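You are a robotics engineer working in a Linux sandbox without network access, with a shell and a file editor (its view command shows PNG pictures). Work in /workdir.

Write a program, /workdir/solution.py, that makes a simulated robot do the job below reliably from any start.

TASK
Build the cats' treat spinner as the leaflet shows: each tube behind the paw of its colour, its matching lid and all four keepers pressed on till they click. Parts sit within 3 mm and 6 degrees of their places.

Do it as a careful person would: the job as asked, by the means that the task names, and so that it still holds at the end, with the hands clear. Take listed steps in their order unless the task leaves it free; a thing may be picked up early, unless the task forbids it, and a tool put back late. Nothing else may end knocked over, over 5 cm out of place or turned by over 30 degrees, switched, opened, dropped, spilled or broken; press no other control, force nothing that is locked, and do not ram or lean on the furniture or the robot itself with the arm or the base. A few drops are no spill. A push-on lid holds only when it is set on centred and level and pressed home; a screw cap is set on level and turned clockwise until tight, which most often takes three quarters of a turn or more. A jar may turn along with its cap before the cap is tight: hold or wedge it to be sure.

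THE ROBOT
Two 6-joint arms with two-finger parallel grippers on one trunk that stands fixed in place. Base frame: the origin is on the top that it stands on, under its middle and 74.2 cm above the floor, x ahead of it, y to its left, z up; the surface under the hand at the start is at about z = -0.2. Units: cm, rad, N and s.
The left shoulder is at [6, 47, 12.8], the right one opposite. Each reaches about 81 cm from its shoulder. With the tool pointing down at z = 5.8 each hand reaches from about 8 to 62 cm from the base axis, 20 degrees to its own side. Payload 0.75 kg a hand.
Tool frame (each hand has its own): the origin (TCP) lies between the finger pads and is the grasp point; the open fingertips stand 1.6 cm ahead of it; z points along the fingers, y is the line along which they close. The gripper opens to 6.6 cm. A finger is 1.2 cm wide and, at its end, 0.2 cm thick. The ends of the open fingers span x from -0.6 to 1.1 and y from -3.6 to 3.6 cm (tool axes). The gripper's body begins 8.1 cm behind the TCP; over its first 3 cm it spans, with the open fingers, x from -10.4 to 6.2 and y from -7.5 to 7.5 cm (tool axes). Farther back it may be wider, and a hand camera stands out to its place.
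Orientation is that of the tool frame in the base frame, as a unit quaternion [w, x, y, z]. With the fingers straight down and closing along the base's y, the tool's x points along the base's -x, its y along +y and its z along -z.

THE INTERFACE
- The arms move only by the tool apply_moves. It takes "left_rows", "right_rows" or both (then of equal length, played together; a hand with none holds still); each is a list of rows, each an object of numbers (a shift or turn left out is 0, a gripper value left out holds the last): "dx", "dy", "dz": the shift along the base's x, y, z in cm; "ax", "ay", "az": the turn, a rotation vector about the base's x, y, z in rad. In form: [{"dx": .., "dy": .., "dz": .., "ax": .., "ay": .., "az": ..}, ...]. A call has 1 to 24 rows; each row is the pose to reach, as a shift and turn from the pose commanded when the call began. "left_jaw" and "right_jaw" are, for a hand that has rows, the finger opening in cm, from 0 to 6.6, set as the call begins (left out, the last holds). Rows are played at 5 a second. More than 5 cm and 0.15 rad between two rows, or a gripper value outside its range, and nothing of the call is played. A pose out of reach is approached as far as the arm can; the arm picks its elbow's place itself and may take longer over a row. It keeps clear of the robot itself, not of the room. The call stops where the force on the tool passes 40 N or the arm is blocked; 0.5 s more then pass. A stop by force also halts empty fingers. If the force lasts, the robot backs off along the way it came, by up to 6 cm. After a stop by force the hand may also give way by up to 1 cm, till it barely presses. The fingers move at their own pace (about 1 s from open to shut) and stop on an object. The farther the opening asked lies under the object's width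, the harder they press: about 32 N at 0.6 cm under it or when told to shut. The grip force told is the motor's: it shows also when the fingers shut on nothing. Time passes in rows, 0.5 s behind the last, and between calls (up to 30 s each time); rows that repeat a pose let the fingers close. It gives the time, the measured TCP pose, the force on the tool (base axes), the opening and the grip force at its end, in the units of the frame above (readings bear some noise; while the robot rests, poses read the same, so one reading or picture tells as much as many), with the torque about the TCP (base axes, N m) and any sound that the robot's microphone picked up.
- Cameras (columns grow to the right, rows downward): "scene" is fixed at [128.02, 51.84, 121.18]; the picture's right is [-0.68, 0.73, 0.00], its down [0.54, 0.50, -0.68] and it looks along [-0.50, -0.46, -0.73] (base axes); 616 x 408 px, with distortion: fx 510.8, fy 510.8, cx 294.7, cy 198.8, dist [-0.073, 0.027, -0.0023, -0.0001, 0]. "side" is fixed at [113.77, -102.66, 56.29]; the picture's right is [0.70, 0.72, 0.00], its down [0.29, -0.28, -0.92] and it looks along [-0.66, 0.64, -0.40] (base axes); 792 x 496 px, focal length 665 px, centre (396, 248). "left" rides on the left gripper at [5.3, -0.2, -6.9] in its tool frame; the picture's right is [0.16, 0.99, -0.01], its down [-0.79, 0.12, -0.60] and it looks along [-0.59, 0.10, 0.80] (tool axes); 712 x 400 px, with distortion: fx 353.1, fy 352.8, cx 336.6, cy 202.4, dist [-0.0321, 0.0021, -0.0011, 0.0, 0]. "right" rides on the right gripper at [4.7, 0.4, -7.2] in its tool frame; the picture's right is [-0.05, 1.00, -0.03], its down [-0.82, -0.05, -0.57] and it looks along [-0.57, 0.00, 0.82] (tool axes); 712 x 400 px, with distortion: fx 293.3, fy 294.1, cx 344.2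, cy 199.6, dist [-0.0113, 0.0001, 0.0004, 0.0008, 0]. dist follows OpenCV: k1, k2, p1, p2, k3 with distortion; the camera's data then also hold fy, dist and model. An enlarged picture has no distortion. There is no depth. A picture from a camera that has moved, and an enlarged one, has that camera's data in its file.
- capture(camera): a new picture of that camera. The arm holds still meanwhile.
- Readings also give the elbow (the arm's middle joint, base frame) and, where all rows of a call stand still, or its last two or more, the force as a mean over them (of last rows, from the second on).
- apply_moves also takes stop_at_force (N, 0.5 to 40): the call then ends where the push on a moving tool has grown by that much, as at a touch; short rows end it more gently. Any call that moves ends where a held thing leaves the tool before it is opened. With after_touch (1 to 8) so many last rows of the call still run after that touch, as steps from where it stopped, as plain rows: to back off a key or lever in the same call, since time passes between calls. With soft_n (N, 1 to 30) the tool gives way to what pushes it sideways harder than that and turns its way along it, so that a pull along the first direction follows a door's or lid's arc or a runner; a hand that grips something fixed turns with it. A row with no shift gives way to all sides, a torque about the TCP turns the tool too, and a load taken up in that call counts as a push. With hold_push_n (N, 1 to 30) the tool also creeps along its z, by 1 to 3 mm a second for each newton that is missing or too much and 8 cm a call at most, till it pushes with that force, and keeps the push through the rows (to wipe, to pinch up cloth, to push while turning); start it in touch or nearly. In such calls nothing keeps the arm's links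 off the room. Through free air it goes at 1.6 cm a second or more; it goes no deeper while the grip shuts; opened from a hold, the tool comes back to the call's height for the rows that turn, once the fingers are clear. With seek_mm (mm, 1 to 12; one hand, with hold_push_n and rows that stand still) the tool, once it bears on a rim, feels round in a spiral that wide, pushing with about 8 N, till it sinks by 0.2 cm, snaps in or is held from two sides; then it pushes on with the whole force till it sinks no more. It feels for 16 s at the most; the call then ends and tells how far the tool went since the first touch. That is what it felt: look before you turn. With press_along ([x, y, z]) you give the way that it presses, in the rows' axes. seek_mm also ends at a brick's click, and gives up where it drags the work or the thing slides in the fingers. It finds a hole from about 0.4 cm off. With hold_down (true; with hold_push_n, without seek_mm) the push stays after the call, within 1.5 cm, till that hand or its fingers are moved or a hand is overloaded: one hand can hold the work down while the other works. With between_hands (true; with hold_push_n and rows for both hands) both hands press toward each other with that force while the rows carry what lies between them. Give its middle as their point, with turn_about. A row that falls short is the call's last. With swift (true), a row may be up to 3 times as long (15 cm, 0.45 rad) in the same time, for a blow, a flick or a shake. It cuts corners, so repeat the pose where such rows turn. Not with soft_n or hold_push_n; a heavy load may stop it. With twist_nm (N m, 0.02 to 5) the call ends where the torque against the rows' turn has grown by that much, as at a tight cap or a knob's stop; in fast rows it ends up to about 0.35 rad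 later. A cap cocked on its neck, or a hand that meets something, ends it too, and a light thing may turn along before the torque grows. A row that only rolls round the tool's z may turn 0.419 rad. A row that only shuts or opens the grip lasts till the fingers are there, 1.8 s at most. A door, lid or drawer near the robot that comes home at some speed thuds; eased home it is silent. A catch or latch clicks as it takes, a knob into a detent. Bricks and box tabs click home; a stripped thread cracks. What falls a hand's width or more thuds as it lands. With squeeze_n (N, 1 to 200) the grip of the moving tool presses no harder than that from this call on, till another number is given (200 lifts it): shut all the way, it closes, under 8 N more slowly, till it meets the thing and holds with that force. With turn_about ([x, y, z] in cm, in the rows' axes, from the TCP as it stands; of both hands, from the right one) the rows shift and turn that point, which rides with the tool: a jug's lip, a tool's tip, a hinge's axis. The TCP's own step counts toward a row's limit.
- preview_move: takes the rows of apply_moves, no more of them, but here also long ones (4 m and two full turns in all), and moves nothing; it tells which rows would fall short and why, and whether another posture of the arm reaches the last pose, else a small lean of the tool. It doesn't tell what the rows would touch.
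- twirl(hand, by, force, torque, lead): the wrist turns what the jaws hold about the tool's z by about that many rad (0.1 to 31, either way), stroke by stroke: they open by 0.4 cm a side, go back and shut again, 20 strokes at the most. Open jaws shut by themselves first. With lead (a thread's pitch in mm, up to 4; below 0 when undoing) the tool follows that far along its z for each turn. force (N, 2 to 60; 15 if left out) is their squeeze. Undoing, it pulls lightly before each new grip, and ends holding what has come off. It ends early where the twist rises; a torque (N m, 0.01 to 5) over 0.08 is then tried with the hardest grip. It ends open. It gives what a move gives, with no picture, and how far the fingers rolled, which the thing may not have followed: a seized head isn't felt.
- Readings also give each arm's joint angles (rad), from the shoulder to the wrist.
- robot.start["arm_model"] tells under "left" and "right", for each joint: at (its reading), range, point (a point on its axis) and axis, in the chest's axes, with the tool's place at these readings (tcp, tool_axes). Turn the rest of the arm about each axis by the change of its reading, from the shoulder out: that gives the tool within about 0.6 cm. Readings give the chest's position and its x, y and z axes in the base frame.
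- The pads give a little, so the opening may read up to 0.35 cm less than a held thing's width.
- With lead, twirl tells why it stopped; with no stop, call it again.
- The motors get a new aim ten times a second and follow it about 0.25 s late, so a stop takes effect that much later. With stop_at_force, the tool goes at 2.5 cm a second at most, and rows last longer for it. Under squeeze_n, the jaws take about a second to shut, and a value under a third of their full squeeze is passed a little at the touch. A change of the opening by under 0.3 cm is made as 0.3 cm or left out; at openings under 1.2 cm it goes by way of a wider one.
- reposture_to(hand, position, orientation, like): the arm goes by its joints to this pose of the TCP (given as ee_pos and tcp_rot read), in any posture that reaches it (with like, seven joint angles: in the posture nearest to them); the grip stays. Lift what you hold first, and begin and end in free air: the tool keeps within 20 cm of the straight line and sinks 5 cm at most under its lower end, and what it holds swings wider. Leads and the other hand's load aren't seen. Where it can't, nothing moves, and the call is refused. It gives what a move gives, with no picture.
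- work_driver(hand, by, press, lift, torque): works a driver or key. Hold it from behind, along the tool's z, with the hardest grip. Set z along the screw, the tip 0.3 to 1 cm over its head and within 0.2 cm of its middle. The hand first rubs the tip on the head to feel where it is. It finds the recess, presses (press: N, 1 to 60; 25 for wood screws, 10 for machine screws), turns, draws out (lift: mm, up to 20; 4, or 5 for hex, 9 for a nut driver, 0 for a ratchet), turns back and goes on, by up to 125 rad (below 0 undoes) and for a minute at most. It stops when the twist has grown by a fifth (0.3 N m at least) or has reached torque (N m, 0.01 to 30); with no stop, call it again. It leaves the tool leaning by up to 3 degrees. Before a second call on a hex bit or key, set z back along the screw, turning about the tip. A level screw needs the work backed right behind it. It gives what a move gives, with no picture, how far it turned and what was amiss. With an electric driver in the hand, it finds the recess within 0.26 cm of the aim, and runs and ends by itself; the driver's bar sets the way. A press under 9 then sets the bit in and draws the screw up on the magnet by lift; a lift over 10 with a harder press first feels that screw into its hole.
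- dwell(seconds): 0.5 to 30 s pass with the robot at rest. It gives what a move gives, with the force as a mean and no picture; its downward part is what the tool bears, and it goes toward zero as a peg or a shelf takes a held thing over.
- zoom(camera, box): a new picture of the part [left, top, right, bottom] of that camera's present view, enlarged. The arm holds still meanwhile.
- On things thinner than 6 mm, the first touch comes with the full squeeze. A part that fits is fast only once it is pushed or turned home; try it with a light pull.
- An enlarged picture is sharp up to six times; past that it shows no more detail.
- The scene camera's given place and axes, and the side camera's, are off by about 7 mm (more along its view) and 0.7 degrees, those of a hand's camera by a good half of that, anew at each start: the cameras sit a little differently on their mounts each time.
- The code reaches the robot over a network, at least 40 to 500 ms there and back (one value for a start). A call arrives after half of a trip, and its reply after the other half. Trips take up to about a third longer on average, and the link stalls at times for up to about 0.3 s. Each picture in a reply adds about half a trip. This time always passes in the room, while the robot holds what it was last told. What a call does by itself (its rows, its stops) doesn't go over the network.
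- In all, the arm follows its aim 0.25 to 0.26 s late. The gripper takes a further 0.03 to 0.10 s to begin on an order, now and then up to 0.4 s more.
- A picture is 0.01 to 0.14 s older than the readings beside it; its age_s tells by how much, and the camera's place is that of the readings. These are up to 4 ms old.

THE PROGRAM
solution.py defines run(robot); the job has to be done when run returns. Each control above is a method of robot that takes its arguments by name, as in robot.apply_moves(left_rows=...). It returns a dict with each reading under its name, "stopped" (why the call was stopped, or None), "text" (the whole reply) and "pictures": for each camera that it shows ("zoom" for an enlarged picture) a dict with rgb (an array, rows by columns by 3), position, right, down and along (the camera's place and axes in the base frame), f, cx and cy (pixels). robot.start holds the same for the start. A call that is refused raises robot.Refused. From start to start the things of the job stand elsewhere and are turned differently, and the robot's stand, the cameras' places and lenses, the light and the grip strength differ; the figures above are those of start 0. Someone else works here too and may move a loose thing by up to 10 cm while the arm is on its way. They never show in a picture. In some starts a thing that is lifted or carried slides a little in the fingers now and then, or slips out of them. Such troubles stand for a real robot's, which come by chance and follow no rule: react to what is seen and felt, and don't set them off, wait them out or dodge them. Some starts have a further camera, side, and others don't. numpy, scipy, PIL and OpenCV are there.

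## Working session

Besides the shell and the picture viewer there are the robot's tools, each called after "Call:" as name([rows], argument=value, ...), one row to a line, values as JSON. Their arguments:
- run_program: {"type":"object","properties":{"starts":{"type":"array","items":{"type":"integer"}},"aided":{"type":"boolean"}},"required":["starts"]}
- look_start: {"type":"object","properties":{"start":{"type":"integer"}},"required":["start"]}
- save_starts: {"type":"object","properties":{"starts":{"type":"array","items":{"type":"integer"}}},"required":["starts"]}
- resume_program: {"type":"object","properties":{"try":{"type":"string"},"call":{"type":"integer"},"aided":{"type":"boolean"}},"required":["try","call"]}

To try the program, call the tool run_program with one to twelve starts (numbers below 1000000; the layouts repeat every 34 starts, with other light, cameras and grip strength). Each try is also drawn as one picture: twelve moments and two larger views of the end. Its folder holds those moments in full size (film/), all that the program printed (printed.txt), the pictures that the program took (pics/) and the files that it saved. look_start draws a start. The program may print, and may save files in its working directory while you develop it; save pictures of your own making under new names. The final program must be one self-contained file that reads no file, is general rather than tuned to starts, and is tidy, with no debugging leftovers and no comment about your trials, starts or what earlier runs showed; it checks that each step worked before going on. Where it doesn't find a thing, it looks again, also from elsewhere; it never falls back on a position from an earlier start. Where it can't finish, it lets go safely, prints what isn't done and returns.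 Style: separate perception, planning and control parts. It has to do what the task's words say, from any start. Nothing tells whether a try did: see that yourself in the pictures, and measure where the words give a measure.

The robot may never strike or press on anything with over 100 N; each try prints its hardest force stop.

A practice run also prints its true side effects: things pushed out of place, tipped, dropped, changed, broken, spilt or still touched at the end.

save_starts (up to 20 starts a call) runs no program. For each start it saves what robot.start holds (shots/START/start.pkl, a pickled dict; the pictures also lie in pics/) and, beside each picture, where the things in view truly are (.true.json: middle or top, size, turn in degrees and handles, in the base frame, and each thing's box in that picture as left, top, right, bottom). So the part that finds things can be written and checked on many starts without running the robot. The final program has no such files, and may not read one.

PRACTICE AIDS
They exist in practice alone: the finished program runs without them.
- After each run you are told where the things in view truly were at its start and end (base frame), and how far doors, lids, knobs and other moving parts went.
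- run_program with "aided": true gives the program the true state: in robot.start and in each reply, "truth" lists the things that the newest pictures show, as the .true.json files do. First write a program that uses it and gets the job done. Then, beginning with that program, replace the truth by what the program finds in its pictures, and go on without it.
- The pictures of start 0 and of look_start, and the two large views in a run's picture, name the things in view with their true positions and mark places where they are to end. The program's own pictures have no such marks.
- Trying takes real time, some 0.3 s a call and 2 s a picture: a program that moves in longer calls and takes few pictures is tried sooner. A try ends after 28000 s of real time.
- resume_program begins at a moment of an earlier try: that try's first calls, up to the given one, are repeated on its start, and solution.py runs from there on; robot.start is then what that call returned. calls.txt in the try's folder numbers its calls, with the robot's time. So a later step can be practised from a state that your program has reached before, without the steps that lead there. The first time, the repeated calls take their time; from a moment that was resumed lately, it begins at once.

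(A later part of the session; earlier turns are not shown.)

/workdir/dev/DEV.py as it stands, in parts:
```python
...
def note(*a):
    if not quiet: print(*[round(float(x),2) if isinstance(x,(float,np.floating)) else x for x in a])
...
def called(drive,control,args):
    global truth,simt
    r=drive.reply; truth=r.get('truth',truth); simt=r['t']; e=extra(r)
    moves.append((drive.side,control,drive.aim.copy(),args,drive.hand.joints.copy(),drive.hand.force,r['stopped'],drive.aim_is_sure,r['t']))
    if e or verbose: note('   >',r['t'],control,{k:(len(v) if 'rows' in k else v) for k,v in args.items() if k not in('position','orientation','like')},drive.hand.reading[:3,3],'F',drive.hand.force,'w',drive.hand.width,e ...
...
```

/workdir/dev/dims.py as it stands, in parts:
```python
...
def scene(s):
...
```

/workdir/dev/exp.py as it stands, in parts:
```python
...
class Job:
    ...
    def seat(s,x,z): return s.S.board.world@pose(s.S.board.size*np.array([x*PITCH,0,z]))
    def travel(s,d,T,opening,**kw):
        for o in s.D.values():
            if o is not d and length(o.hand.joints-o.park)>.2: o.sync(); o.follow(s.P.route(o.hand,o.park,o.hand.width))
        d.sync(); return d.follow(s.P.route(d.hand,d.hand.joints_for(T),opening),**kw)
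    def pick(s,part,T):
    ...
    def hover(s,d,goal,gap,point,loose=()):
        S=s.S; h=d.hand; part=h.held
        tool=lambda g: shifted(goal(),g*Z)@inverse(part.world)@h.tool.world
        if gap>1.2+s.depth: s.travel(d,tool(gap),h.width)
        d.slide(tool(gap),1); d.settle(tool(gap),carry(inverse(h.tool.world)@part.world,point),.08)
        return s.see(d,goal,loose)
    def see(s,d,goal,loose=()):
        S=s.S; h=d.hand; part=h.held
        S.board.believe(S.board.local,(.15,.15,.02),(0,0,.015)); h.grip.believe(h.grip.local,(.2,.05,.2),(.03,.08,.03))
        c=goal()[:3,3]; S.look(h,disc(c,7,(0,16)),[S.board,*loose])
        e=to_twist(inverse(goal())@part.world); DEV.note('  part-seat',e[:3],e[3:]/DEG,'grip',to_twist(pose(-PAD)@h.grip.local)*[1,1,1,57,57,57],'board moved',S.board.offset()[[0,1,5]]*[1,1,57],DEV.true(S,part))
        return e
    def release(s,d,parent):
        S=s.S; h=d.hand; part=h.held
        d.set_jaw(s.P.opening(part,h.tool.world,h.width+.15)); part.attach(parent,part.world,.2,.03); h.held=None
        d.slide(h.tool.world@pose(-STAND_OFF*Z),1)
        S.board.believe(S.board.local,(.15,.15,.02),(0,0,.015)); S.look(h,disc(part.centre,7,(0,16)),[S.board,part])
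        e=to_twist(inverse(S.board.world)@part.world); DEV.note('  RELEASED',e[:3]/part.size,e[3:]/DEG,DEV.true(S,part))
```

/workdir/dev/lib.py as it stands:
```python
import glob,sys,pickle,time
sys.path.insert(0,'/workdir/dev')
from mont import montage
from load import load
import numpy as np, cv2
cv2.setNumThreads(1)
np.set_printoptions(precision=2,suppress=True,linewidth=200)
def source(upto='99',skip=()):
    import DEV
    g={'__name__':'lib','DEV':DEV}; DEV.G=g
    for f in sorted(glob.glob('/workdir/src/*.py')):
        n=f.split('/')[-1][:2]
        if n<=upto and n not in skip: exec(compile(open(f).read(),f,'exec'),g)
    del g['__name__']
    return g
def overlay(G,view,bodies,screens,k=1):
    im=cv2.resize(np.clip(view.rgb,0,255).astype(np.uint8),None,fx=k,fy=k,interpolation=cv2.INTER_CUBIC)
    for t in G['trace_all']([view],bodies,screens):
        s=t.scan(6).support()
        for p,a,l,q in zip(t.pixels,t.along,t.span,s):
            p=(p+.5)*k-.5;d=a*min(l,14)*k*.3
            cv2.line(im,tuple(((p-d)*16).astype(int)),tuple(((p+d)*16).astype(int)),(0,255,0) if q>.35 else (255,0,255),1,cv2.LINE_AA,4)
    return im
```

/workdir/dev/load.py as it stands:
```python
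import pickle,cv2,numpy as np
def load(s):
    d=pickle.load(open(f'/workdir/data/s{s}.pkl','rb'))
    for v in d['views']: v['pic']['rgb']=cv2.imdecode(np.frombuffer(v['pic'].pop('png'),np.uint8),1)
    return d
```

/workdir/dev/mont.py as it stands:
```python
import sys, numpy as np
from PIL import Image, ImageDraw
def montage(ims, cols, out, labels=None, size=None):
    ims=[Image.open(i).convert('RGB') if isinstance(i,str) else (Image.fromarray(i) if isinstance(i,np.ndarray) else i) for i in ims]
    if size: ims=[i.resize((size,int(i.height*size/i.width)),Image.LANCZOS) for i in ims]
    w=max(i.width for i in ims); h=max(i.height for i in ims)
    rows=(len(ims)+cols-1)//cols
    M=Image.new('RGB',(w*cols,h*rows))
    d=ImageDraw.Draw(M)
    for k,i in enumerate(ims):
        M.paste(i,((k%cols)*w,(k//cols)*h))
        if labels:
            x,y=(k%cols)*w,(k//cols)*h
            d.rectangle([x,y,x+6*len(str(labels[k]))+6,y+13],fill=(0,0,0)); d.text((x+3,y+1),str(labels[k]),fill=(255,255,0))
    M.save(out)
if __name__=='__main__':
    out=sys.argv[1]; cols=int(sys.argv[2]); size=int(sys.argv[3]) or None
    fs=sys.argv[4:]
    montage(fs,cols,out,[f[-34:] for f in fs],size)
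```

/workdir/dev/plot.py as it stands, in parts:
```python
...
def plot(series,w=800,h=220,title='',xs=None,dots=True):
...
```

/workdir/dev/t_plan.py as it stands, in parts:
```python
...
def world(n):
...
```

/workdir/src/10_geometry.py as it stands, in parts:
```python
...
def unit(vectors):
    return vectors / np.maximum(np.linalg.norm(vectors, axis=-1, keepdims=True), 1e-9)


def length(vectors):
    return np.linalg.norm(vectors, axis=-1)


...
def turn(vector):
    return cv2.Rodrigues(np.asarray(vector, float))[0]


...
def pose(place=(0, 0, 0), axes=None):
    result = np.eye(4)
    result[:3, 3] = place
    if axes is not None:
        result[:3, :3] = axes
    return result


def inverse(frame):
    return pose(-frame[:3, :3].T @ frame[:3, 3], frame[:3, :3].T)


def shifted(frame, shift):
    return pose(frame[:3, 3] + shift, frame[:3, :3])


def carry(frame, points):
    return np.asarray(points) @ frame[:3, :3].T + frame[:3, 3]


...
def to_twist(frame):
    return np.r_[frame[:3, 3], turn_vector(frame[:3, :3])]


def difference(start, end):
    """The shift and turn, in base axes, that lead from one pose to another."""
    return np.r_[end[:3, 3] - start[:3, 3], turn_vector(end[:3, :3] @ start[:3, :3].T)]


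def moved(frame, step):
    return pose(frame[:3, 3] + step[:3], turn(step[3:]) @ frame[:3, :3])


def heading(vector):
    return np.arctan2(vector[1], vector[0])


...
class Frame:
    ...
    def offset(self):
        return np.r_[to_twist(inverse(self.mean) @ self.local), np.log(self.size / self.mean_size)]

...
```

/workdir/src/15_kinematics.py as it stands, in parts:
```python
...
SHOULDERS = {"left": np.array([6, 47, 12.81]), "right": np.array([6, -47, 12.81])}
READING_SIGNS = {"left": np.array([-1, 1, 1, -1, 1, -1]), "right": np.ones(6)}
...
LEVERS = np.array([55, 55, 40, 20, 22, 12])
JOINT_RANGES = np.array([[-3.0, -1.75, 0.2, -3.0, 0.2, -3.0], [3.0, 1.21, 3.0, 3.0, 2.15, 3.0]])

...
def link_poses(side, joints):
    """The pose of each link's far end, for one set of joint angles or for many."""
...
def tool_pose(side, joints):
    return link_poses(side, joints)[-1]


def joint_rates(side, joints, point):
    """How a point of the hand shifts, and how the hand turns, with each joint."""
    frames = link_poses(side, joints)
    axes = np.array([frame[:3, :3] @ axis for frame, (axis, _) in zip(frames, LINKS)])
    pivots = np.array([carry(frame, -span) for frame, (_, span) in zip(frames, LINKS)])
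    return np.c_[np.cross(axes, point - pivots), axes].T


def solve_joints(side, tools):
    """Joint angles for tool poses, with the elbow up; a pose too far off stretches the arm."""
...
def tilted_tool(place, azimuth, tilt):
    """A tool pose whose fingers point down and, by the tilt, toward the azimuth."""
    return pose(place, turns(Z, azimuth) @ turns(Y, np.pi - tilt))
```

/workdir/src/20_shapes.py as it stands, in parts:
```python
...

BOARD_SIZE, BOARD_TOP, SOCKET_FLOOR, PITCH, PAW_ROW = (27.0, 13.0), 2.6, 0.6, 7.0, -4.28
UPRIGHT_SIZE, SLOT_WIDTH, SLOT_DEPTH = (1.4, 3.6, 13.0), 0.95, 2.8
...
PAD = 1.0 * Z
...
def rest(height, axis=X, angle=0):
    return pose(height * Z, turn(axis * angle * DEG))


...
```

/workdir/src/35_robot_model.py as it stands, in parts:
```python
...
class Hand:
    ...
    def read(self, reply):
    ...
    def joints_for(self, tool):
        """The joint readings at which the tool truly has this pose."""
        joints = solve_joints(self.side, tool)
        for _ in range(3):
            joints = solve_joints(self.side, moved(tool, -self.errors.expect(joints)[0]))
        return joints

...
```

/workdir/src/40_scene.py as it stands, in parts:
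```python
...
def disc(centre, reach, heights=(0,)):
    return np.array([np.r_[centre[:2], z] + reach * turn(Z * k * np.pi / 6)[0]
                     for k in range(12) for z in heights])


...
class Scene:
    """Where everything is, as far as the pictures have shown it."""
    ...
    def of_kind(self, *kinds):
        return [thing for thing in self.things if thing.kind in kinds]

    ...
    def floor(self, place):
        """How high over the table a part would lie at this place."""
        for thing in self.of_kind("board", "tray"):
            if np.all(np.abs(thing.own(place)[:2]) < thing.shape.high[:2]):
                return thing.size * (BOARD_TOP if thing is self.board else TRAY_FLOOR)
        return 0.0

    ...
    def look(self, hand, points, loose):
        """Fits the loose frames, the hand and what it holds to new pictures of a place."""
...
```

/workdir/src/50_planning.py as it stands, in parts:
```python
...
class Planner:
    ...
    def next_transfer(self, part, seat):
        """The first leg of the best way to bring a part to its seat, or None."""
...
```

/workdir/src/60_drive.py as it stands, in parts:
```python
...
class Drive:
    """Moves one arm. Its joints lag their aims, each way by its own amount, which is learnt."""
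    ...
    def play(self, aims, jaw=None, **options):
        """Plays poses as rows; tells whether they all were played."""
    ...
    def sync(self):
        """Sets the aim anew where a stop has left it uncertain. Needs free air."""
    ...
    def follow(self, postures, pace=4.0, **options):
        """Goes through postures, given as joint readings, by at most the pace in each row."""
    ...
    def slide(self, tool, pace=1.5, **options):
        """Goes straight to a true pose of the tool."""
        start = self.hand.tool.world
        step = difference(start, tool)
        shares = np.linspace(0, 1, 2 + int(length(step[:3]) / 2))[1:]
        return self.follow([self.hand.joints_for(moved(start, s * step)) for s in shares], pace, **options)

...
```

```bash
cd /workdir; R=$(ls -d runs/*|tail -1); grep -v ^adopt $R/log.txt | cut -c1-320
```

```text
z 1 0.003 rms change of wrist lag [0.  0.1 0. ] [-5 -5 -5 -5 -5 -5 -5 -5 -5 -5 -5 -5]
z 1 0.01 rms change of wrist lag [0.03 1.08 0.09] [-4 -4 -5 -5 -8 -8 -8 -9 -8 -8 -8 -9]
z 1 0.02 rms change of wrist lag [0.   0.67 0.  ] [-8 -7 -8 -9 -8 -7 -8 -9 -8 -7 -8 -9]
z 1 0.04 rms change of wrist lag [0.03 1.34 0.1 ] [-7 -6 -7 -9 -7 -6 -7 -9 -7 -6 -7 -9]
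z 1 0.08 rms change of wrist lag [0.78 2.61 0.4 ] [-6 -3 -6 -9 -6 -3 -6 -9 -6 -4 -7 -9]
z 1 0.16 rms change of wrist lag [0.53 4.27 0.43] [ -3  -2  -7  -8  -2  -5 -11 -11  -5   0  -5  -6]
z 1 0.4 rms change of wrist lag [0.77 5.16 0.83] [ -5  -1 -12  -8   0  -2  -6  -4  -3  -4 -10  -6]
z 8 0.003 rms change of wrist lag [0.03 0.75 0.09] [-6 -5 -5 -6 -5 -4 -5 -6 -5 -4 -5 -6]
z 8 0.01 rms change of wrist lag [0.48 2.61 0.3 ] [ -3  -4  -6  -9  -7  -4  -7 -11  -8  -7  -9 -11]
z 8 0.02 rms change of wrist lag [0.76 4.18 0.67] [ -6  -1  -7 -11  -8  -6 -11  -6  -4  -1  -7 -10]
z 8 0.04 rms change of wrist lag [1.34 4.79 1.18] [ -6  -3 -14  -8  -5  -3  -8  -5  -5  -2  -6  -8]
z 8 0.08 rms change of wrist lag [1.16 4.76 1.74] [ -1   1  -9  -9  -2  -3 -10  -7  -7  -5  -6 -10]
z 8 0.16 rms change of wrist lag [0.77 6.04 1.08] [  3  -5 -11 -10   1  -6  -7  -8  -6  -2 -12  -9]
z 8 0.4 rms change of wrist lag [0.97 5.77 0.41] [ -4   2  -6  -6  -1  -5 -11  -8   3   0  -8  -7]
rot 1 0.003 rms change of wrist lag [0.06 0.68 0.02] [-6 -5 -6 -6 -6 -5 -6 -6 -6 -5 -7 -8]
rot 1 0.01 rms change of wrist lag [0.2  1.67 0.06] [-6 -4 -6 -8 -6 -4 -6 -8 -6 -4 -6 -8]
rot 1 0.02 rms change of wrist lag [0.4  3.35 0.19] [-4 -1 -4 -8 -4 -1 -4 -8 -4 -1 -4 -8]
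rot 1 0.04 rms change of wrist lag [1.39 6.21 0.66] [ -1   2  -7 -11  -4   2  -1  -7  -1   6  -1  -7]
rot 1 0.08 rms change of wrist lag [1.56 7.76 1.31] [ 6  4 -4 -7 -1  8 -5 -9  5  4 -4 -9]
rot 1 0.16 rms change of wrist lag [4.03 9.08 2.36] [  2   0  -8  -9   4   5 -11  -4   8  -2  -3 -14]
rot 1 0.4 rms change of wrist lag [ 3.73 10.27  3.17] [  2   9 -12 -14   7   2  -3  -6   2   4  -2 -11]
rot 8 0.003 rms change of wrist lag [0.47 4.38 0.21] [-1  3 -3 -8 -4  0 -4 -8 -4  0 -4 -8]
rot 8 0.01 rms change of wrist lag [1.73 5.58 2.31] [-3  0 -2 -3  0 -1 -2 -9  4  4 -4  0]
rot 8 0.02 rms change of wrist lag [3.69 8.   2.05] [ -5   2  -8  -5   5   5 -12  -7   1   6   3  -6]
rot 8 0.04 rms change of wrist lag [ 1.88 10.88  3.01] [  3  11  -6  -5  -3  -2   2 -11   8   6 -13 -13]
rot 8 0.08 rms change of wrist lag [3.2  8.75 3.79] [  3   3  -8 -10   7   5 -12  -8  -2   4  -2  -8]
rot 8 0.16 rms change of wrist lag [5.76 8.78 4.5 ] [ -2  -1  -6  -6   8   4  -9  -3   8   8  -7 -11]
   > 584.0 apply_moves {'right_rows': 8} [  -3.83 -101.3    17.68] F [ 0.7  5.  -0.2] w 6.6 right hand out of reach, approached as far as the arm can: row 3 (row 3: the arm is stretched; short by 0.2 cm and 0.087 rad)
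rot 8 0.4 rms change of wrist lag [ 25.67 235.17  39.  ] [ 10 279 578 460 588 288 584 459 592 277 580 463]
```

```bash
cd /workdir && cat > solution.py <<'EOF'
import sys; sys.path.insert(0,'/workdir/dev')
from exp import *
def run(robot):
    sys.stdout=open('log.txt','w',1)
    S=Scene(robot); d=Drive(robot,S,'right'); h=d.hand; rng=np.random.default_rng(1)
    d.slide(shifted(h.reading,(32-h.reading[2,3])*Z),3); d.follow([solve_joints('right',tilted_tool([30,-55,33],-10*DEG,10*DEG))]); d.sync()
    a=-100*DEG; u=turn(Z*a)@X
    d.follow([solve_joints('right',tilted_tool(SHOULDERS['right']+45*u+20*Z,a,30*DEG))])
    T=tilted_tool(SHOULDERS['right']*(1,1,0)+62*u+16*Z,a,30*DEG); q=solve_joints('right',T); d.follow([q])
    mid=np.array([0,-22,-9,0,-6,0])*1e-3; span=np.array([20,34,34,26,26,26])*1e-3; out=[]
    for i in range(480):
        js=[[0,4],[1],[2,5],[3]][i%4]; m=np.zeros(6); m[js]=1
        sg=np.where(np.abs(h.joints-q)>.025,np.sign(q-h.joints),rng.choice([-1,1],6)); x=m*sg*span*rng.uniform(.15,1,6); q0=h.joints.copy()
        mode=i//240
        d.play(list(tool_pose('right',np.array([q0+mid]*2+[q0+mid+x]+[q0+mid+x*.3]*mode)))); out.append((mode,x,h.joints-q0))
    pickle.dump(out,open('id.pkl','wb'))
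EOF
```

```text
(no output)
```

Call:
run_program(starts=[2022])

```text
start 2022: the program ran to its end; ended at 774 s after 485 calls; force stops 0; side effects: none; picture: runs/013_start2022/film.png
truly, at the start (base frame, cm): spinner board middle [50.3, -11.2, 1.3], turned 157.0 degrees; slotted upright middle [42.8, -51.2, 7.3], turned -95.0 degrees; slotted upright middle [43.4, -44.4, 7.3], turned 86.0 degrees; slotted upright middle [44.1, -37.6, 7.3], turned -95.0 degrees; slotted upright middle [44.7, -30.9, 7.3], turned -95.0 degrees; treat tube middle [44.1, 11.3, 5.7], turned 144.0 degrees; treat tube middle [46.4, 28.3, 5.7], turned 112.0 degrees; treat tube middle [47.8, 19.5, 5.7], turned 162.0 degrees; black keeper middle [55.0, -52.3, 2.1], turned 85.0 degrees; black keeper middle [55.6, -45.5, 2.1], turned 85.0 degrees; black keeper middle [56.2, -38.8, 2.1], turned 85.0 degrees; black keeper middle [55.3, -34.0, 2.0], turned -103.0 degrees; tube lid middle [58.6, 23.6, 1.1], turned -105.0 degrees; tube lid middle [59.3, 14.0, 1.1], turned -81.0 degrees; tube lid middle [58.2, 30.6, 1.1], turned 122.0 degrees; treat spinner leaflet middle [22.3, 1.0, 12.5], turned 93.0 degrees
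truly, at the end (base frame, cm): spinner board middle [50.3, -11.2, 1.3], turned 157.0 degrees; slotted upright middle [42.8, -51.2, 7.3], turned -95.0 degrees; slotted upright middle [43.4, -44.4, 7.3], turned 86.0 degrees; slotted upright middle [44.1, -37.6, 7.3], turned -95.0 degrees; slotted upright middle [44.7, -30.9, 7.3], turned -95.0 degrees; treat tube middle [44.1, 11.3, 5.7], turned 144.0 degrees; treat tube middle [46.4, 28.3, 5.7], turned 112.0 degrees; treat tube middle [47.8, 19.5, 5.7], turned 162.0 degrees; black keeper middle [55.0, -52.3, 2.1], turned 85.0 degrees; black keeper middle [55.6, -45.5, 2.1], turned 85.0 degrees; black keeper middle [56.2, -38.8, 2.1], turned 85.0 degrees; black keeper middle [55.3, -34.0, 2.0], turned -103.0 degrees; tube lid middle [58.6, 23.6, 1.1], turned -105.0 degrees; tube lid middle [59.3, 14.0, 1.1], turned -81.0 degrees; tube lid middle [58.2, 30.6, 1.1], turned 122.0 degrees; treat spinner leaflet middle [22.3, 1.0, 12.5], turned 93.0 degrees
```

```bash
cd /workdir/dev; R=$(ls -d ../runs/*|tail -1); python3 -c "
from lib import *; from plot import plot
D=pickle.load(open('$R/id.pkl','rb')); m,x,y=[np.array([d[k] for d in D]) for k in range(3)]; x*=1e3;y*=1e3
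montage([plot([y[m==k,j] for k in(0,1)],xs=[x[m==k,j] for k in(0,1)],dots='only',w=520,h=400,title=f'{j} step red, pulse blue') for j in range(6)],3,'../view/m1.png')
print([y[x[:,j]==0,j].std().round(2) for j in range(6)])
"
```

```text
[np.float64(0.6), np.float64(1.17), np.float64(2.86), np.float64(2.49), np.float64(4.34), np.float64(2.21)]
```

View /workdir/view/m1.png

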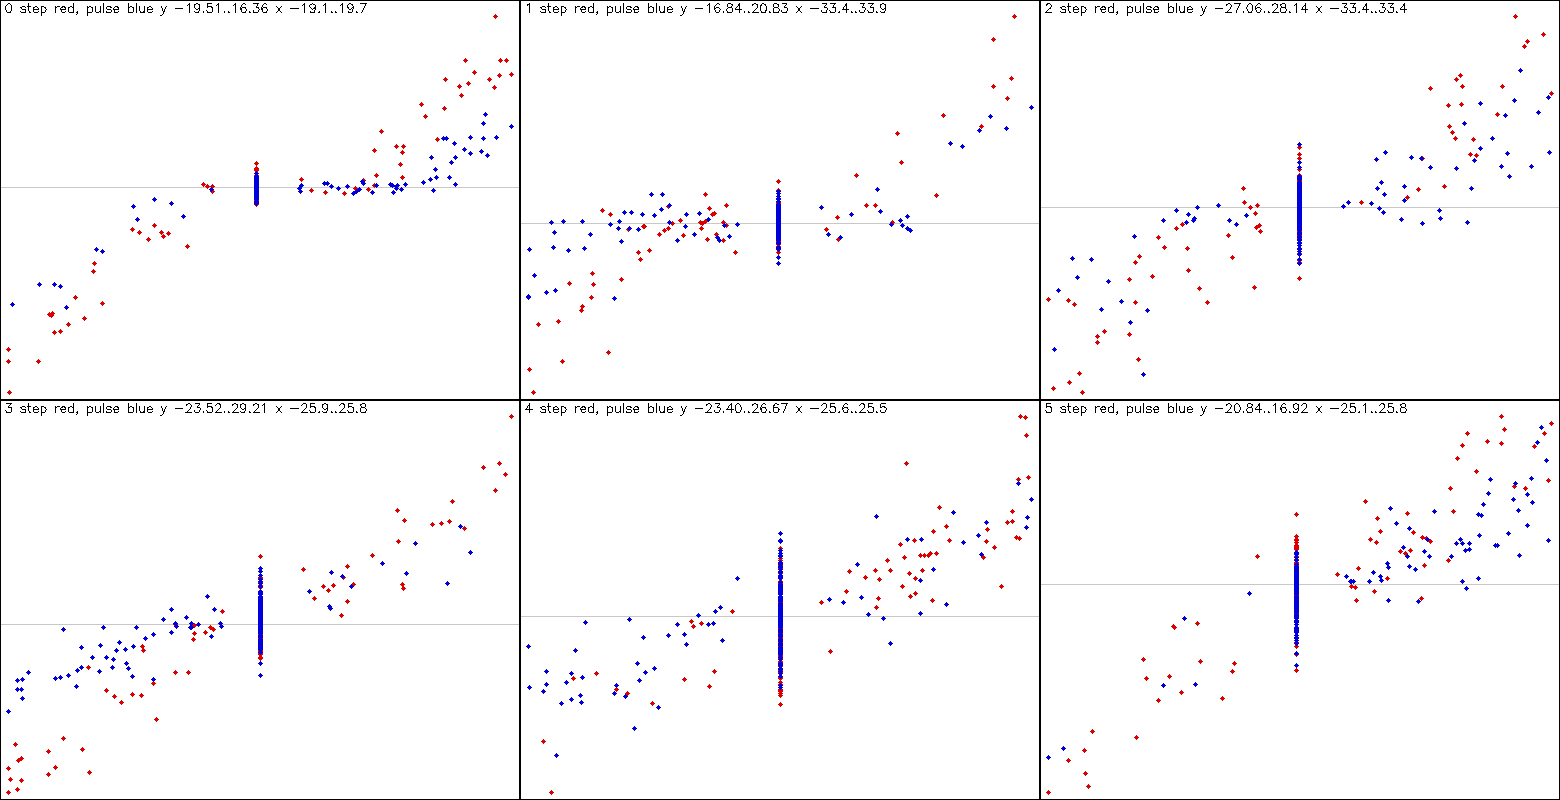

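```bash
cd /workdir && cat > solution.py <<'EOF'
import sys; sys.path.insert(0,'/workdir/dev')
from exp import *
def run(robot):
    sys.stdout=open('log.txt','w',1)
    S=Scene(robot); d=Drive(robot,S,'right'); h=d.hand; rng=np.random.default_rng(1)
    d.slide(shifted(h.reading,(32-h.reading[2,3])*Z),3); d.follow([solve_joints('right',tilted_tool([30,-55,33],-10*DEG,10*DEG))]); d.sync()
    a=-100*DEG; u=turn(Z*a)@X
    d.follow([solve_joints('right',tilted_tool(SHOULDERS['right']+45*u+20*Z,a,30*DEG))])
    T=tilted_tool(SHOULDERS['right']*(1,1,0)+62*u+16*Z,a,30*DEG); q=solve_joints('right',T); d.follow([q]); out={}
    c=solve_joints('right',d.aim)
    def go(key,cs):
        d.play(list(tool_pose('right',np.array(cs)))); out.setdefault(key,[]).append((cs[-1],np.delete(d.reply['right_joint angles'],2)))
    for j in(0,1,2,3,4):
        e=np.eye(6)[j]*1e-3*(2 if j==1 else 1)
        for x in [*range(0,30),*range(30,0,-1)]+[0,10,20,30,20,10]*3+[0,30]*5: go(j,[c+x*e])
    pickle.dump(out,open('id.pkl','wb'))
EOF
```

```text
(no output)
```

Call:
run_program(starts=[2022])

```text
start 2022: the program ran to its end; ended at 488 s after 445 calls; force stops 0; side effects: none; picture: runs/014_start2022/film.png
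truly, at the start (base frame, cm): spinner board middle [50.3, -11.2, 1.3], turned 157.0 degrees; slotted upright middle [42.8, -51.2, 7.3], turned -95.0 degrees; slotted upright middle [43.4, -44.4, 7.3], turned 86.0 degrees; slotted upright middle [44.1, -37.6, 7.3], turned -95.0 degrees; slotted upright middle [44.7, -30.9, 7.3], turned -95.0 degrees; treat tube middle [44.1, 11.3, 5.7], turned 144.0 degrees; treat tube middle [46.4, 28.3, 5.7], turned 112.0 degrees; treat tube middle [47.8, 19.5, 5.7], turned 162.0 degrees; black keeper middle [55.0, -52.3, 2.1], turned 85.0 degrees; black keeper middle [55.6, -45.5, 2.1], turned 85.0 degrees; black keeper middle [56.2, -38.8, 2.1], turned 85.0 degrees; black keeper middle [55.3, -34.0, 2.0], turned -103.0 degrees; tube lid middle [58.6, 23.6, 1.1], turned -105.0 degrees; tube lid middle [59.3, 14.0, 1.1], turned -81.0 degrees; tube lid middle [58.2, 30.6, 1.1], turned 122.0 degrees; treat spinner leaflet middle [22.3, 1.0, 12.5], turned 93.0 degrees
truly, at the end (base frame, cm): spinner board middle [50.3, -11.2, 1.3], turned 157.0 degrees; slotted upright middle [42.8, -51.2, 7.3], turned -95.0 degrees; slotted upright middle [43.4, -44.4, 7.3], turned 86.0 degrees; slotted upright middle [44.1, -37.6, 7.3], turned -95.0 degrees; slotted upright middle [44.7, -30.9, 7.3], turned -95.0 degrees; treat tube middle [44.1, 11.3, 5.7], turned 144.0 degrees; treat tube middle [46.4, 28.3, 5.7], turned 112.0 degrees; treat tube middle [47.8, 19.5, 5.7], turned 162.0 degrees; black keeper middle [55.0, -52.3, 2.1], turned 85.0 degrees; black keeper middle [55.6, -45.5, 2.1], turned 85.0 degrees; black keeper middle [56.2, -38.8, 2.1], turned 85.0 degrees; black keeper middle [55.3, -34.0, 2.0], turned -103.0 degrees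; tube lid middle [58.6, 23.6, 1.1], turned -105.0 degrees; tube lid middle [59.3, 14.0, 1.1], turned -81.0 degrees; tube lid middle [58.2, 30.6, 1.1], turned 122.0 degrees; treat spinner leaflet middle [22.3, 1.0, 12.5], turned 93.0 degrees
```

```bash
cd /workdir/dev; R=$(ls -d ../runs/*|tail -1); python3 -c "
from lib import *; from plot import plot
D=pickle.load(open('$R/id.pkl','rb')); ims=[]
for j,L in D.items():
  c,q=np.array(L).transpose(1,0,2)*1e3
  ims+=[plot([c[:,j]-c[0,j],q[:,j]-c[0,j]],w=900,h=240,title=f'{j}'),plot([(q[:,k]-q[0,k])*(k!=j) for k in range(6)],w=900,h=240,title='others 0r 1b 2g 3o 4p 5c',dots=False)]
montage(ims,2,'../view/m1.png')
"
```

```text
(no output)
```

View /workdir/view/m1.png

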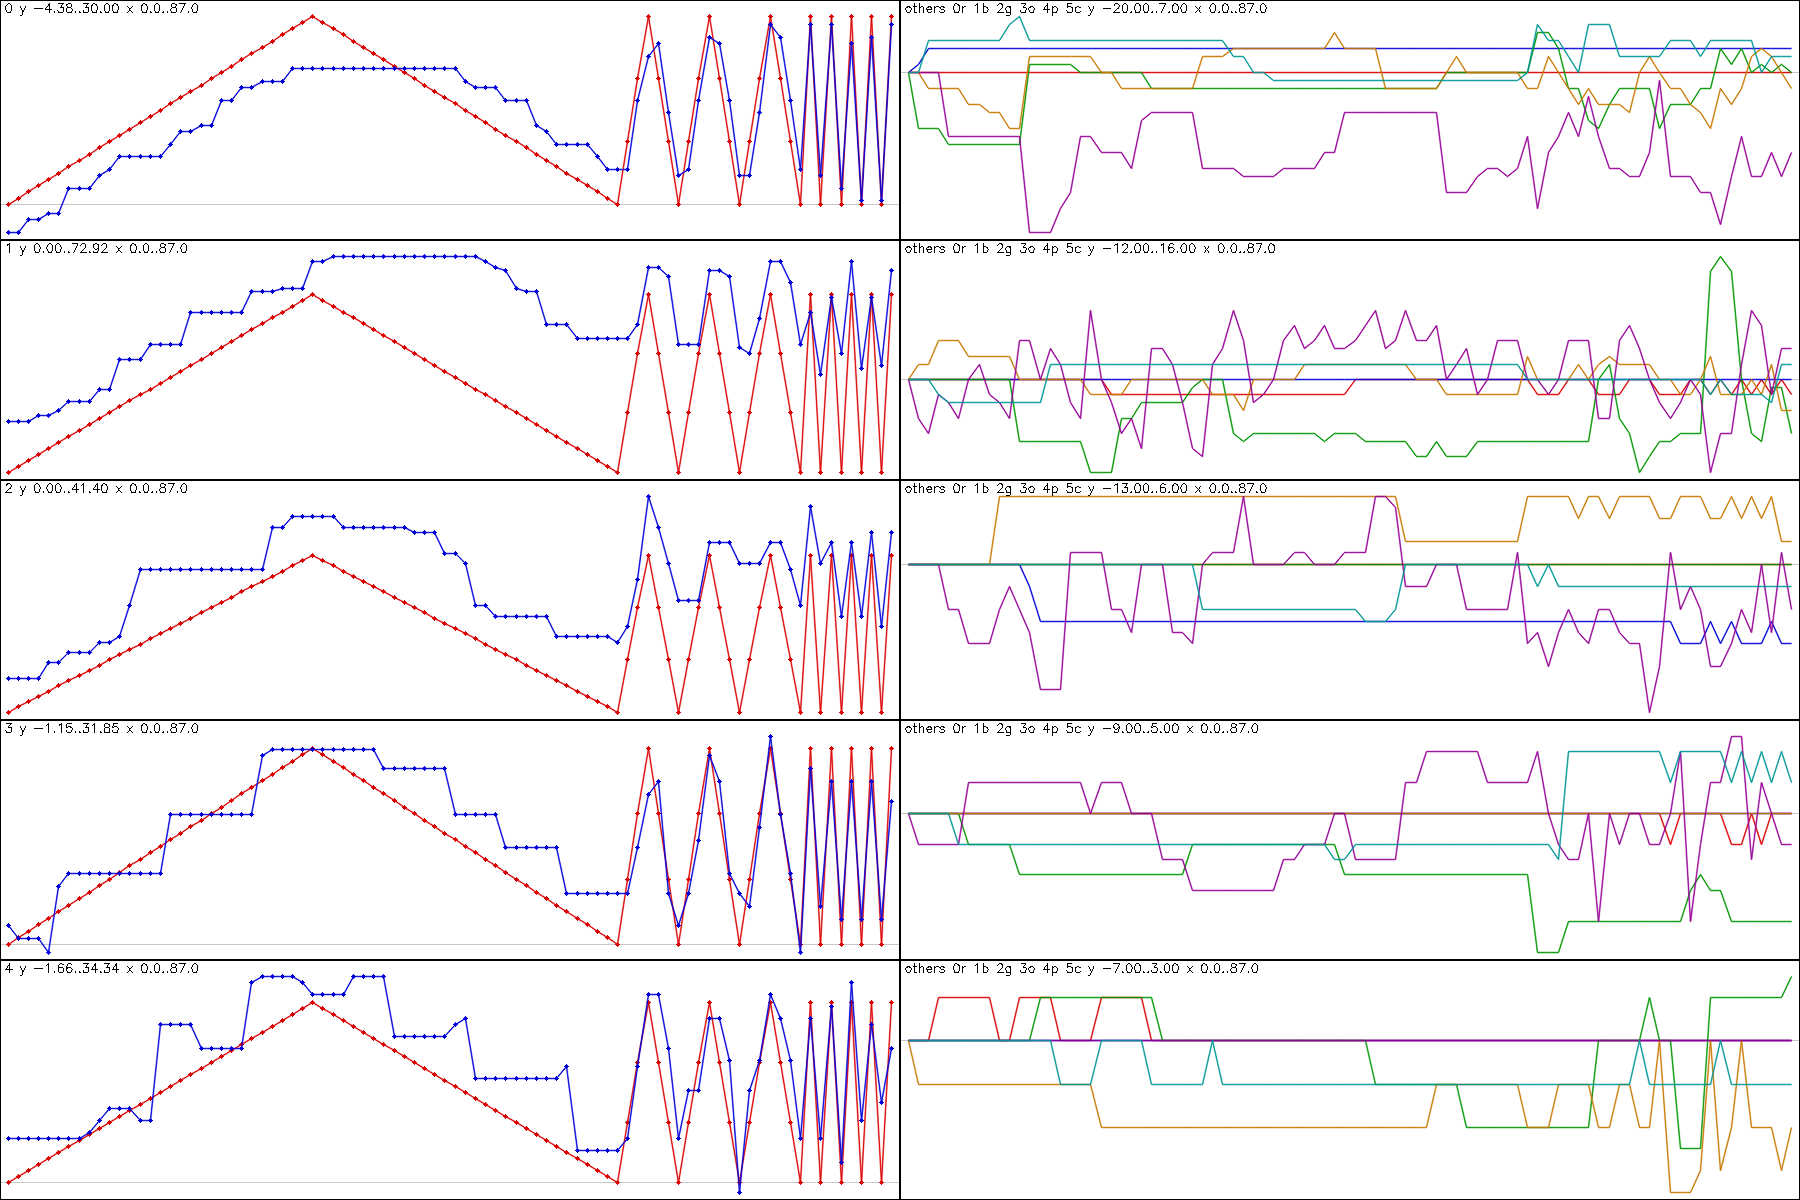

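```bash
cd /workdir/dev; cat > t_quant.py <<'EOF'
from lib import *; import kin0
from scipy.spatial.transform import Rotation as Ro
sets=[]
for s in(0,3):
    D=pickle.load(open(f'../runs/009_start{s}/id.pkl','rb')); sets.append((np.array([d[0] for d in D]),np.array([d[1] for d in D])))
D=pickle.load(open('../runs/014_start2022/id.pkl','rb')); L=np.array(sum(D.values(),[])); sets.append((L[:,0],L[:,1]))
print('same commands, two starts: corr of lag change',[np.corrcoef(*[np.diff(c-q,axis=0)[:,j] for c,q in sets[:2]])[0,1].round(2) for j in range(6)])
for c,q in sets:
    T=np.array([kin0.fk('right',x) for x in c]); R=Ro.from_matrix(T[:,:3,:3]); Q=R.as_quat(); Q*=np.sign(Q@Q[0])[:,None]
    U={**{f'p{k}':T[:,k,3]/10 for k in range(3)},**{f'q{k}':Q[:,k] for k in range(4)},**{f'v{k}':R.as_rotvec()[:,k] for k in range(3)},**{f'e{k}':np.unwrap(R.as_euler('xyz')[:,k]) for k in range(3)},**{f'j{k}':c[:,k] for k in range(6)}}
    for j in(3,4,5):
        r=(c-q)[:,j]; r=np.diff(r); out=[]
        for n,u in U.items():
            f=np.linspace(40,700,1400); E=np.diff(np.exp(2j*np.pi*f[:,None]*u),axis=1); p=np.abs(E@r)/np.linalg.norm(E,axis=1).clip(1e-6)/np.linalg.norm(r); out.append((p.max().round(2),n,round(1/f[p.argmax()],4)))
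        print(j,[(float(a),b,float(c_)) for a,b,c_ in sorted(out)[::-1][:4]])
EOF
python3 t_quant.py
```

```text
same commands, two starts: corr of lag change [np.float64(0.76), np.float64(0.88), np.float64(0.64), np.float64(0.12), np.float64(0.28), np.float64(0.38)]
3 [(0.31, 'e1', 0.0025), (0.27, 'v2', 0.0021), (0.27, 'e0', 0.0112), (0.26, 'e2', 0.0052)]
4 [(0.3, 'v1', 0.0017), (0.28, 'p2', 0.0047), (0.27, 'v0', 0.0035), (0.27, 'p1', 0.0035)]
5 [(0.3, 'p0', 0.0026), (0.29, 'p2', 0.004), (0.29, 'e0', 0.0015), (0.27, 'v1', 0.0015)]
3 [(0.3, 'j0', 0.0021), (0.29, 'j5', 0.0016), (0.28, 'p2', 0.0029), (0.28, 'p1', 0.0165)]
4 [(0.37, 'v1', 0.0032), (0.3, 'p2', 0.0022), (0.27, 'p0', 0.0026), (0.26, 'p1', 0.004)]
5 [(0.34, 'j5', 0.025), (0.29, 'v2', 0.0091), (0.29, 'e0', 0.025), (0.27, 'v0', 0.0033)]
3 [(0.51, 'j3', 0.0202), (0.51, 'e0', 0.0239), (0.42, 'e2', 0.0127), (0.26, 'v2', 0.0195)]
4 [(0.31, 'j4', 0.0088), (0.23, 'q3', 0.025), (0.23, 'p2', 0.0027), (0.22, 'q0', 0.0154)]
5 [(0.24, 'j3', 0.0118), (0.24, 'e0', 0.0136), (0.23, 'q0', 0.025), (0.22, 'q2', 0.0139)]
```

```bash
cd /workdir && cat > src/60_drive.py <<'EOF'
# ======================================================================================
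# Control: driving an arm
# ======================================================================================

def way_to(start, end, shift, twist):
    """Poses on the straight way from one pose to another, no farther apart than told."""
    step = difference(start, end)
    count = 1 + int(max(length(step[:3]) / shift, length(step[3:]) / twist))
    return [moved(start, step * (k + 1) / count) for k in range(count)]


class Drive:
    """Moves one arm. Its joints lag their aims, each way by its own amount, which is learnt."""

    SCATTER = 1e-3 * np.array([1.5, 2.5, 3.5, 1, 1, 1])
    STIFFNESS = 100 * np.array([150, 300, 250, 40, 60, 30])

    def __init__(self, robot, scene, side):
        self.robot, self.scene, self.side, self.hand = robot, scene, side, scene.hands[side]
        self.aim, self.aim_is_sure, self.reply = self.hand.reading, False, robot.start
        self.lags = 1e-3 * np.array([[-5, -36, -15, -1, -8, -2], [5, -9, -3, 1, -5, 2]])

    def call(self, control, **arguments):
        self.reply = getattr(self.robot, control)(**arguments)
        for hand in self.scene.hands.values():
            hand.read(self.reply)
        DEV.called(self, control, arguments)

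    def play(self, aims, jaw=None, **options):
        """Plays poses as rows; tells whether they all were played."""
        if jaw is not None:
            options[f"{self.side}_jaw"] = float(jaw)
        aims = [aim for leg in zip([self.aim, *aims], aims) for aim in way_to(*leg, 4.8, 0.14)]
        for first in range(0, len(aims), 16):
            batch = aims[first:first + 16]
            rows = [dict(zip(("dx", "dy", "dz", "ax", "ay", "az"), difference(self.aim, aim).tolist()))
                    for aim in batch]
            self.call("apply_moves", **{f"{self.side}_rows": rows}, **options)
            if self.reply["stopped"]:
                self.aim, self.aim_is_sure = self.hand.reading, False
                return False
            self.aim = batch[-1]
        return True

    def lag_scale(self, joints):
        """The shoulder lags the more, the farther out the arm's weight hangs."""
        elbow, wrist = (length((frame[:3, 3] - SHOULDERS[self.side])[:2])
                        for frame in link_poses(self.side, joints)[1:3])
        return np.array([1, (elbow + 2 * wrist) / 115, 1, 1, 1, 1])

    def lag(self, joints, change=np.zeros(6)):
        """How far the aims must lie off the joints for these to move so, or to rest."""
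        share = 0.5 + 0.5 * np.sign(change) * (np.abs(change) * LEVERS > 0.03)
        return self.lag_scale(joints) * (self.lags[0] + share * (self.lags[1] - self.lags[0]))

    def sync(self):
        """Sets the aim anew where a stop has left it uncertain. Needs free air."""
        if not self.aim_is_sure:
            joints = self.hand.joints + self.lag(self.hand.joints)
            aim = tool_pose(self.side, joints)
            try:
                self.call("reposture_to", hand=self.side, position=aim[:3, 3].tolist(),
                          orientation=np.roll(Rotation.from_matrix(aim[:3, :3]).as_quat(), 1).tolist(),
                          like=np.insert(joints * READING_SIGNS[self.side], 2, 0).tolist())
            except self.robot.Refused as refusal:
                DEV.note('refused', refusal)
                return
            self.aim, self.aim_is_sure = aim, True

    def follow(self, postures, pace=4.0, free=True, **options):
        """Goes through postures, given as joint readings, by about the pace in each row."""
        aims = []
        for start, end in zip([self.hand.joints, *postures], postures):
            change = end - start
            way = tool_pose(self.side, np.linspace(start, end, 6))[:, :3, 3]
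            rows = 1 + int(max(length(np.diff(way, axis=0)).sum() / pace, np.abs(change).max() / 0.12))
            aims.extend(at + self.lag(at, change) for at in np.linspace(start, end, rows + 1)[bool(aims):])
        done = self.play(tool_pose(self.side, np.array(aims)), **options)
        if done and free:
            miss = np.clip(end - self.hand.joints, -0.015, 0.015) / self.lag_scale(end)
            self.lags += miss * np.where([change < -1e-3, change > 1e-3], 0.3, 0.15)
            self.lags.sort(axis=0)
        return done

    def slide(self, tool, pace=1.5, **options):
        """Goes straight to a true pose of the tool."""
        way = way_to(self.hand.tool.world, tool, 2, 0.2)
        return self.follow([self.hand.joints_for(at) for at in way], pace, **options)

    def settle(self, tool, point=PAD, tolerance=0.1, tries=8):
        """Corrects, with few joints, until a point on the tool lies where this pose puts it."""
        weights = np.array([1, 1, 0.35, 4, 4, 4])
        choices = np.array(list(itertools.product((0, 1), repeat=6))[1:])
        for _ in range(tries):
            here = self.hand.tool.world
            miss = weights * difference(here @ pose(point), tool @ pose(point))
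            if length(miss) < tolerance:
                break
            rates = weights[:, None] * joint_rates(self.side, self.hand.joints, carry(here, point))
            changes = np.linalg.pinv(rates * choices[:, None]) @ miss
            scatter = length(rates.T) * (self.SCATTER * choices + 0.1 * np.abs(changes))
            costs = length(changes @ rates.T - miss) ** 2 + 0.5 * length(scatter) ** 2
            self.follow([self.hand.joints + changes[costs.argmin()]], 1.0)
        DEV.note('  settle', _, difference(self.hand.tool.world @ pose(point), tool @ pose(point)) * [1, 1, 1, 57, 57, 57])

    def set_jaw(self, opening, **options):
        self.play([self.aim], jaw=opening, **options)
EOF
sed -i 's/\[\[-3.0, -1.75, 0.2, -3.0, 0.2, -3.0\]/[[-3.0, -1.75, 0.45, -3.0, 0.2, -3.0]/' src/15_kinematics.py
sed -i 's/(27.0, 13.0), 2.6, 0.6, 7.0/(27.0, 13.0), 2.6, 0.8, 7.0/' src/20_shapes.py
cat > solution.py <<'EOF'
import sys; sys.path.insert(0,'/workdir/dev')
from exp import *
def run(robot):
    J=Job(robot); S=J.S; s=S.board.size
    for n,x in enumerate(sorted(np.arange(4)-1.5,key=lambda x:-length(J.seat(x,0)[:3,3]-SHOULDERS['right']))):
        part=min([p for p in S.of_kind('upright') if p.parent is S.table],key=lambda p:length(p.place-S.board.place))
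        T=J.P.next_transfer(part,J.seat(x,SOCKET_FLOOR)); rel=inverse(S.board.world)@T.goal; goal=lambda:S.board.world@rel
        d=J.pick(part,T); h=d.hand; D=J.depth=1.8*s
        tool=lambda g: shifted(goal(),g*Z)@inverse(part.world)@h.tool.world
        err=lambda: to_twist(inverse(goal())@part.world)*[1,1,1,57,57,57]
        J.hover(d,goal,D+1.5,0*Z); print('q',h.joints)
        for i in range(6):
            DEV.quiet=True
            d.slide(tool(D+.5),1); d.settle(tool(D+.5),carry(inverse(h.tool.world),part.place),.12); J.see(d,goal)
            d.settle(tool(D+.4),carry(inverse(h.tool.world),part.place),.08); e0=err()
            d.slide(tool(D-.7),.25,free=False); e1=err(); e2=J.see(d,goal)
            print('peck',e0,'->',e1[:3],'seen',e2[:3],'IN' if e2[2]<D-.25 else 'blocked',h.force,S.board.offset()[:2])
            DEV.quiet=False
            if e2[2]>D-.25 and i>2:
                d.play([d.aim]*3,hold_push_n=10,seek_mm=4,press_along=[0,0,-1]); d.aim=h.reading; d.aim_is_sure=False; break
        else: d.slide(tool(-.8),.4,free=False)
        J.see(d,goal)
        J.release(d,S.board)
    d.set_jaw(0); spot=carry(S.board.world,s*np.array([x*7,0,0]))*(1,1,0); u=unit(SHOULDERS['right']*(1,1,0)-spot); spot=spot+u*11+S.table.place
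    T=tilted_tool(spot+Z*S.floor(spot),heading(-u),25*DEG)@pose(-1.6*Z); J.travel(d,shifted(T,2*Z),0); d.slide(shifted(T,-.2*Z),.5,free=False)
    q0=h.joints.copy(); print('q',q0,spot)
    for F in(0,5,10,15,20,25,30,15,0):
        Jq=joint_rates('right',q0,carry(h.reading,1.6*Z)); c=q0+d.lag(q0)+Jq[2]*-F/d.STIFFNESS
        d.play([tool_pose('right',c)]*4); tau=joint_rates('right',h.joints,h.reading[:3,3]).T@np.r_[h.force/100,d.reply['right_wrist_torque']]
        print(F,'lag',(c-h.joints)*1e3,'tau',tau,'F',h.force,'moved',difference(tool_pose('right',q0),h.reading)*[1,1,1,57,57,57])
        if F in(0,30): h.tool.cov[:6,:6]+=np.diag([.3]*3+[.02]*3)**2; h.learn=lambda:0; S.look(h,disc(spot,9,(0,9)),[])
EOF
```

```text
(no output)
```

Call:
run_program(starts=[2022], aided=true)

```text
start 2022: the program crashed; ended at 471 s after 366 calls; force stops 0; side effects: none; picture: runs/015_start2022/film.png
truly, at the start (base frame, cm): spinner board middle [50.3, -11.2, 1.3], turned 157.0 degrees; slotted upright middle [42.8, -51.2, 7.3], turned -95.0 degrees; slotted upright middle [43.4, -44.4, 7.3], turned 86.0 degrees; slotted upright middle [44.1, -37.6, 7.3], turned -95.0 degrees; slotted upright middle [44.7, -30.9, 7.3], turned -95.0 degrees; treat tube middle [44.1, 11.3, 5.7], turned 144.0 degrees; treat tube middle [46.4, 28.3, 5.7], turned 112.0 degrees; treat tube middle [47.8, 19.5, 5.7], turned 162.0 degrees; black keeper middle [55.0, -52.3, 2.1], turned 85.0 degrees; black keeper middle [55.6, -45.5, 2.1], turned 85.0 degrees; black keeper middle [56.2, -38.8, 2.1], turned 85.0 degrees; black keeper middle [55.3, -34.0, 2.0], turned -103.0 degrees; tube lid middle [58.6, 23.6, 1.1], turned -105.0 degrees; tube lid middle [59.3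, 14.0, 1.1], turned -81.0 degrees; tube lid middle [58.2, 30.6, 1.1], turned 122.0 degrees; treat spinner leaflet middle [22.3, 1.0, 12.5], turned 93.0 degrees
truly, at the end (base frame, cm): spinner board middle [47.0, 0.5, 1.3], turned -147.0 degrees; slotted upright middle [60.4, -29.5, 7.3], turned -57.0 degrees; slotted upright middle [56.3, -23.1, 7.4], turned 123.0 degrees; slotted upright middle [53.7, -10.1, 2.7], turned -10.0 degrees; slotted upright middle [56.3, 6.5, 7.7], turned 33.0 degrees; treat tube middle [43.8, 17.5, 5.7], turned 152.0 degrees; treat tube middle [43.9, 34.6, 5.7], turned 119.0 degrees; treat tube middle [46.5, 26.0, 5.7], turned 169.0 degrees; black keeper middle [70.7, -22.7, 2.1], turned 123.0 degrees; black keeper middle [66.9, -17.1, 2.1], turned 124.0 degrees; black keeper middle [63.3, -11.4, 2.1], turned 123.0 degrees; black keeper middle [60.1, -9.6, 1.5], turned -58.0 degrees; tube lid middle [56.6, 31.5, 1.1], turned -97.0 degrees; tube lid middle [58.5, 22.0, 1.1], turned -73.0 degrees; tube lid middle [55.4, 38.3, 1.1], turned 129.0 degrees; treat spinner tray middle [59.8, -17.8, 1.1], turned 123.0 degrees
Traceback (most recent call last):
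  File "solution.py", line 8, in run
    d=J.pick(part,T); h=d.hand; D=J.depth=1.8*s
  File "/workdir/dev/exp.py", line 20, in pick
    s.travel(d,part.world@T.grasp@pose(-STAND_OFF*Z),6.6,jaw=6.6)
    ~~~~~~~~^^^^^^^^^^^^^^^^^^^^^^^^^^^^^^^^^^^^^^^^^^^^^^^^^^^^^
  File "/workdir/dev/exp.py", line 16, in travel
    d.sync(); return d.follow(s.P.route(d.hand,d.hand.joints_for(T),opening),**kw)
                              ~~~~~~~~~^^^^^^^^^^^^^^^^^^^^^^^^^^^^^^^^^^^^^
  File "/workdir/src/50_planning.py", line 219, in route
    raise Trouble("there is no free way for the arm")
lib.Trouble: there is no free way for the arm
```

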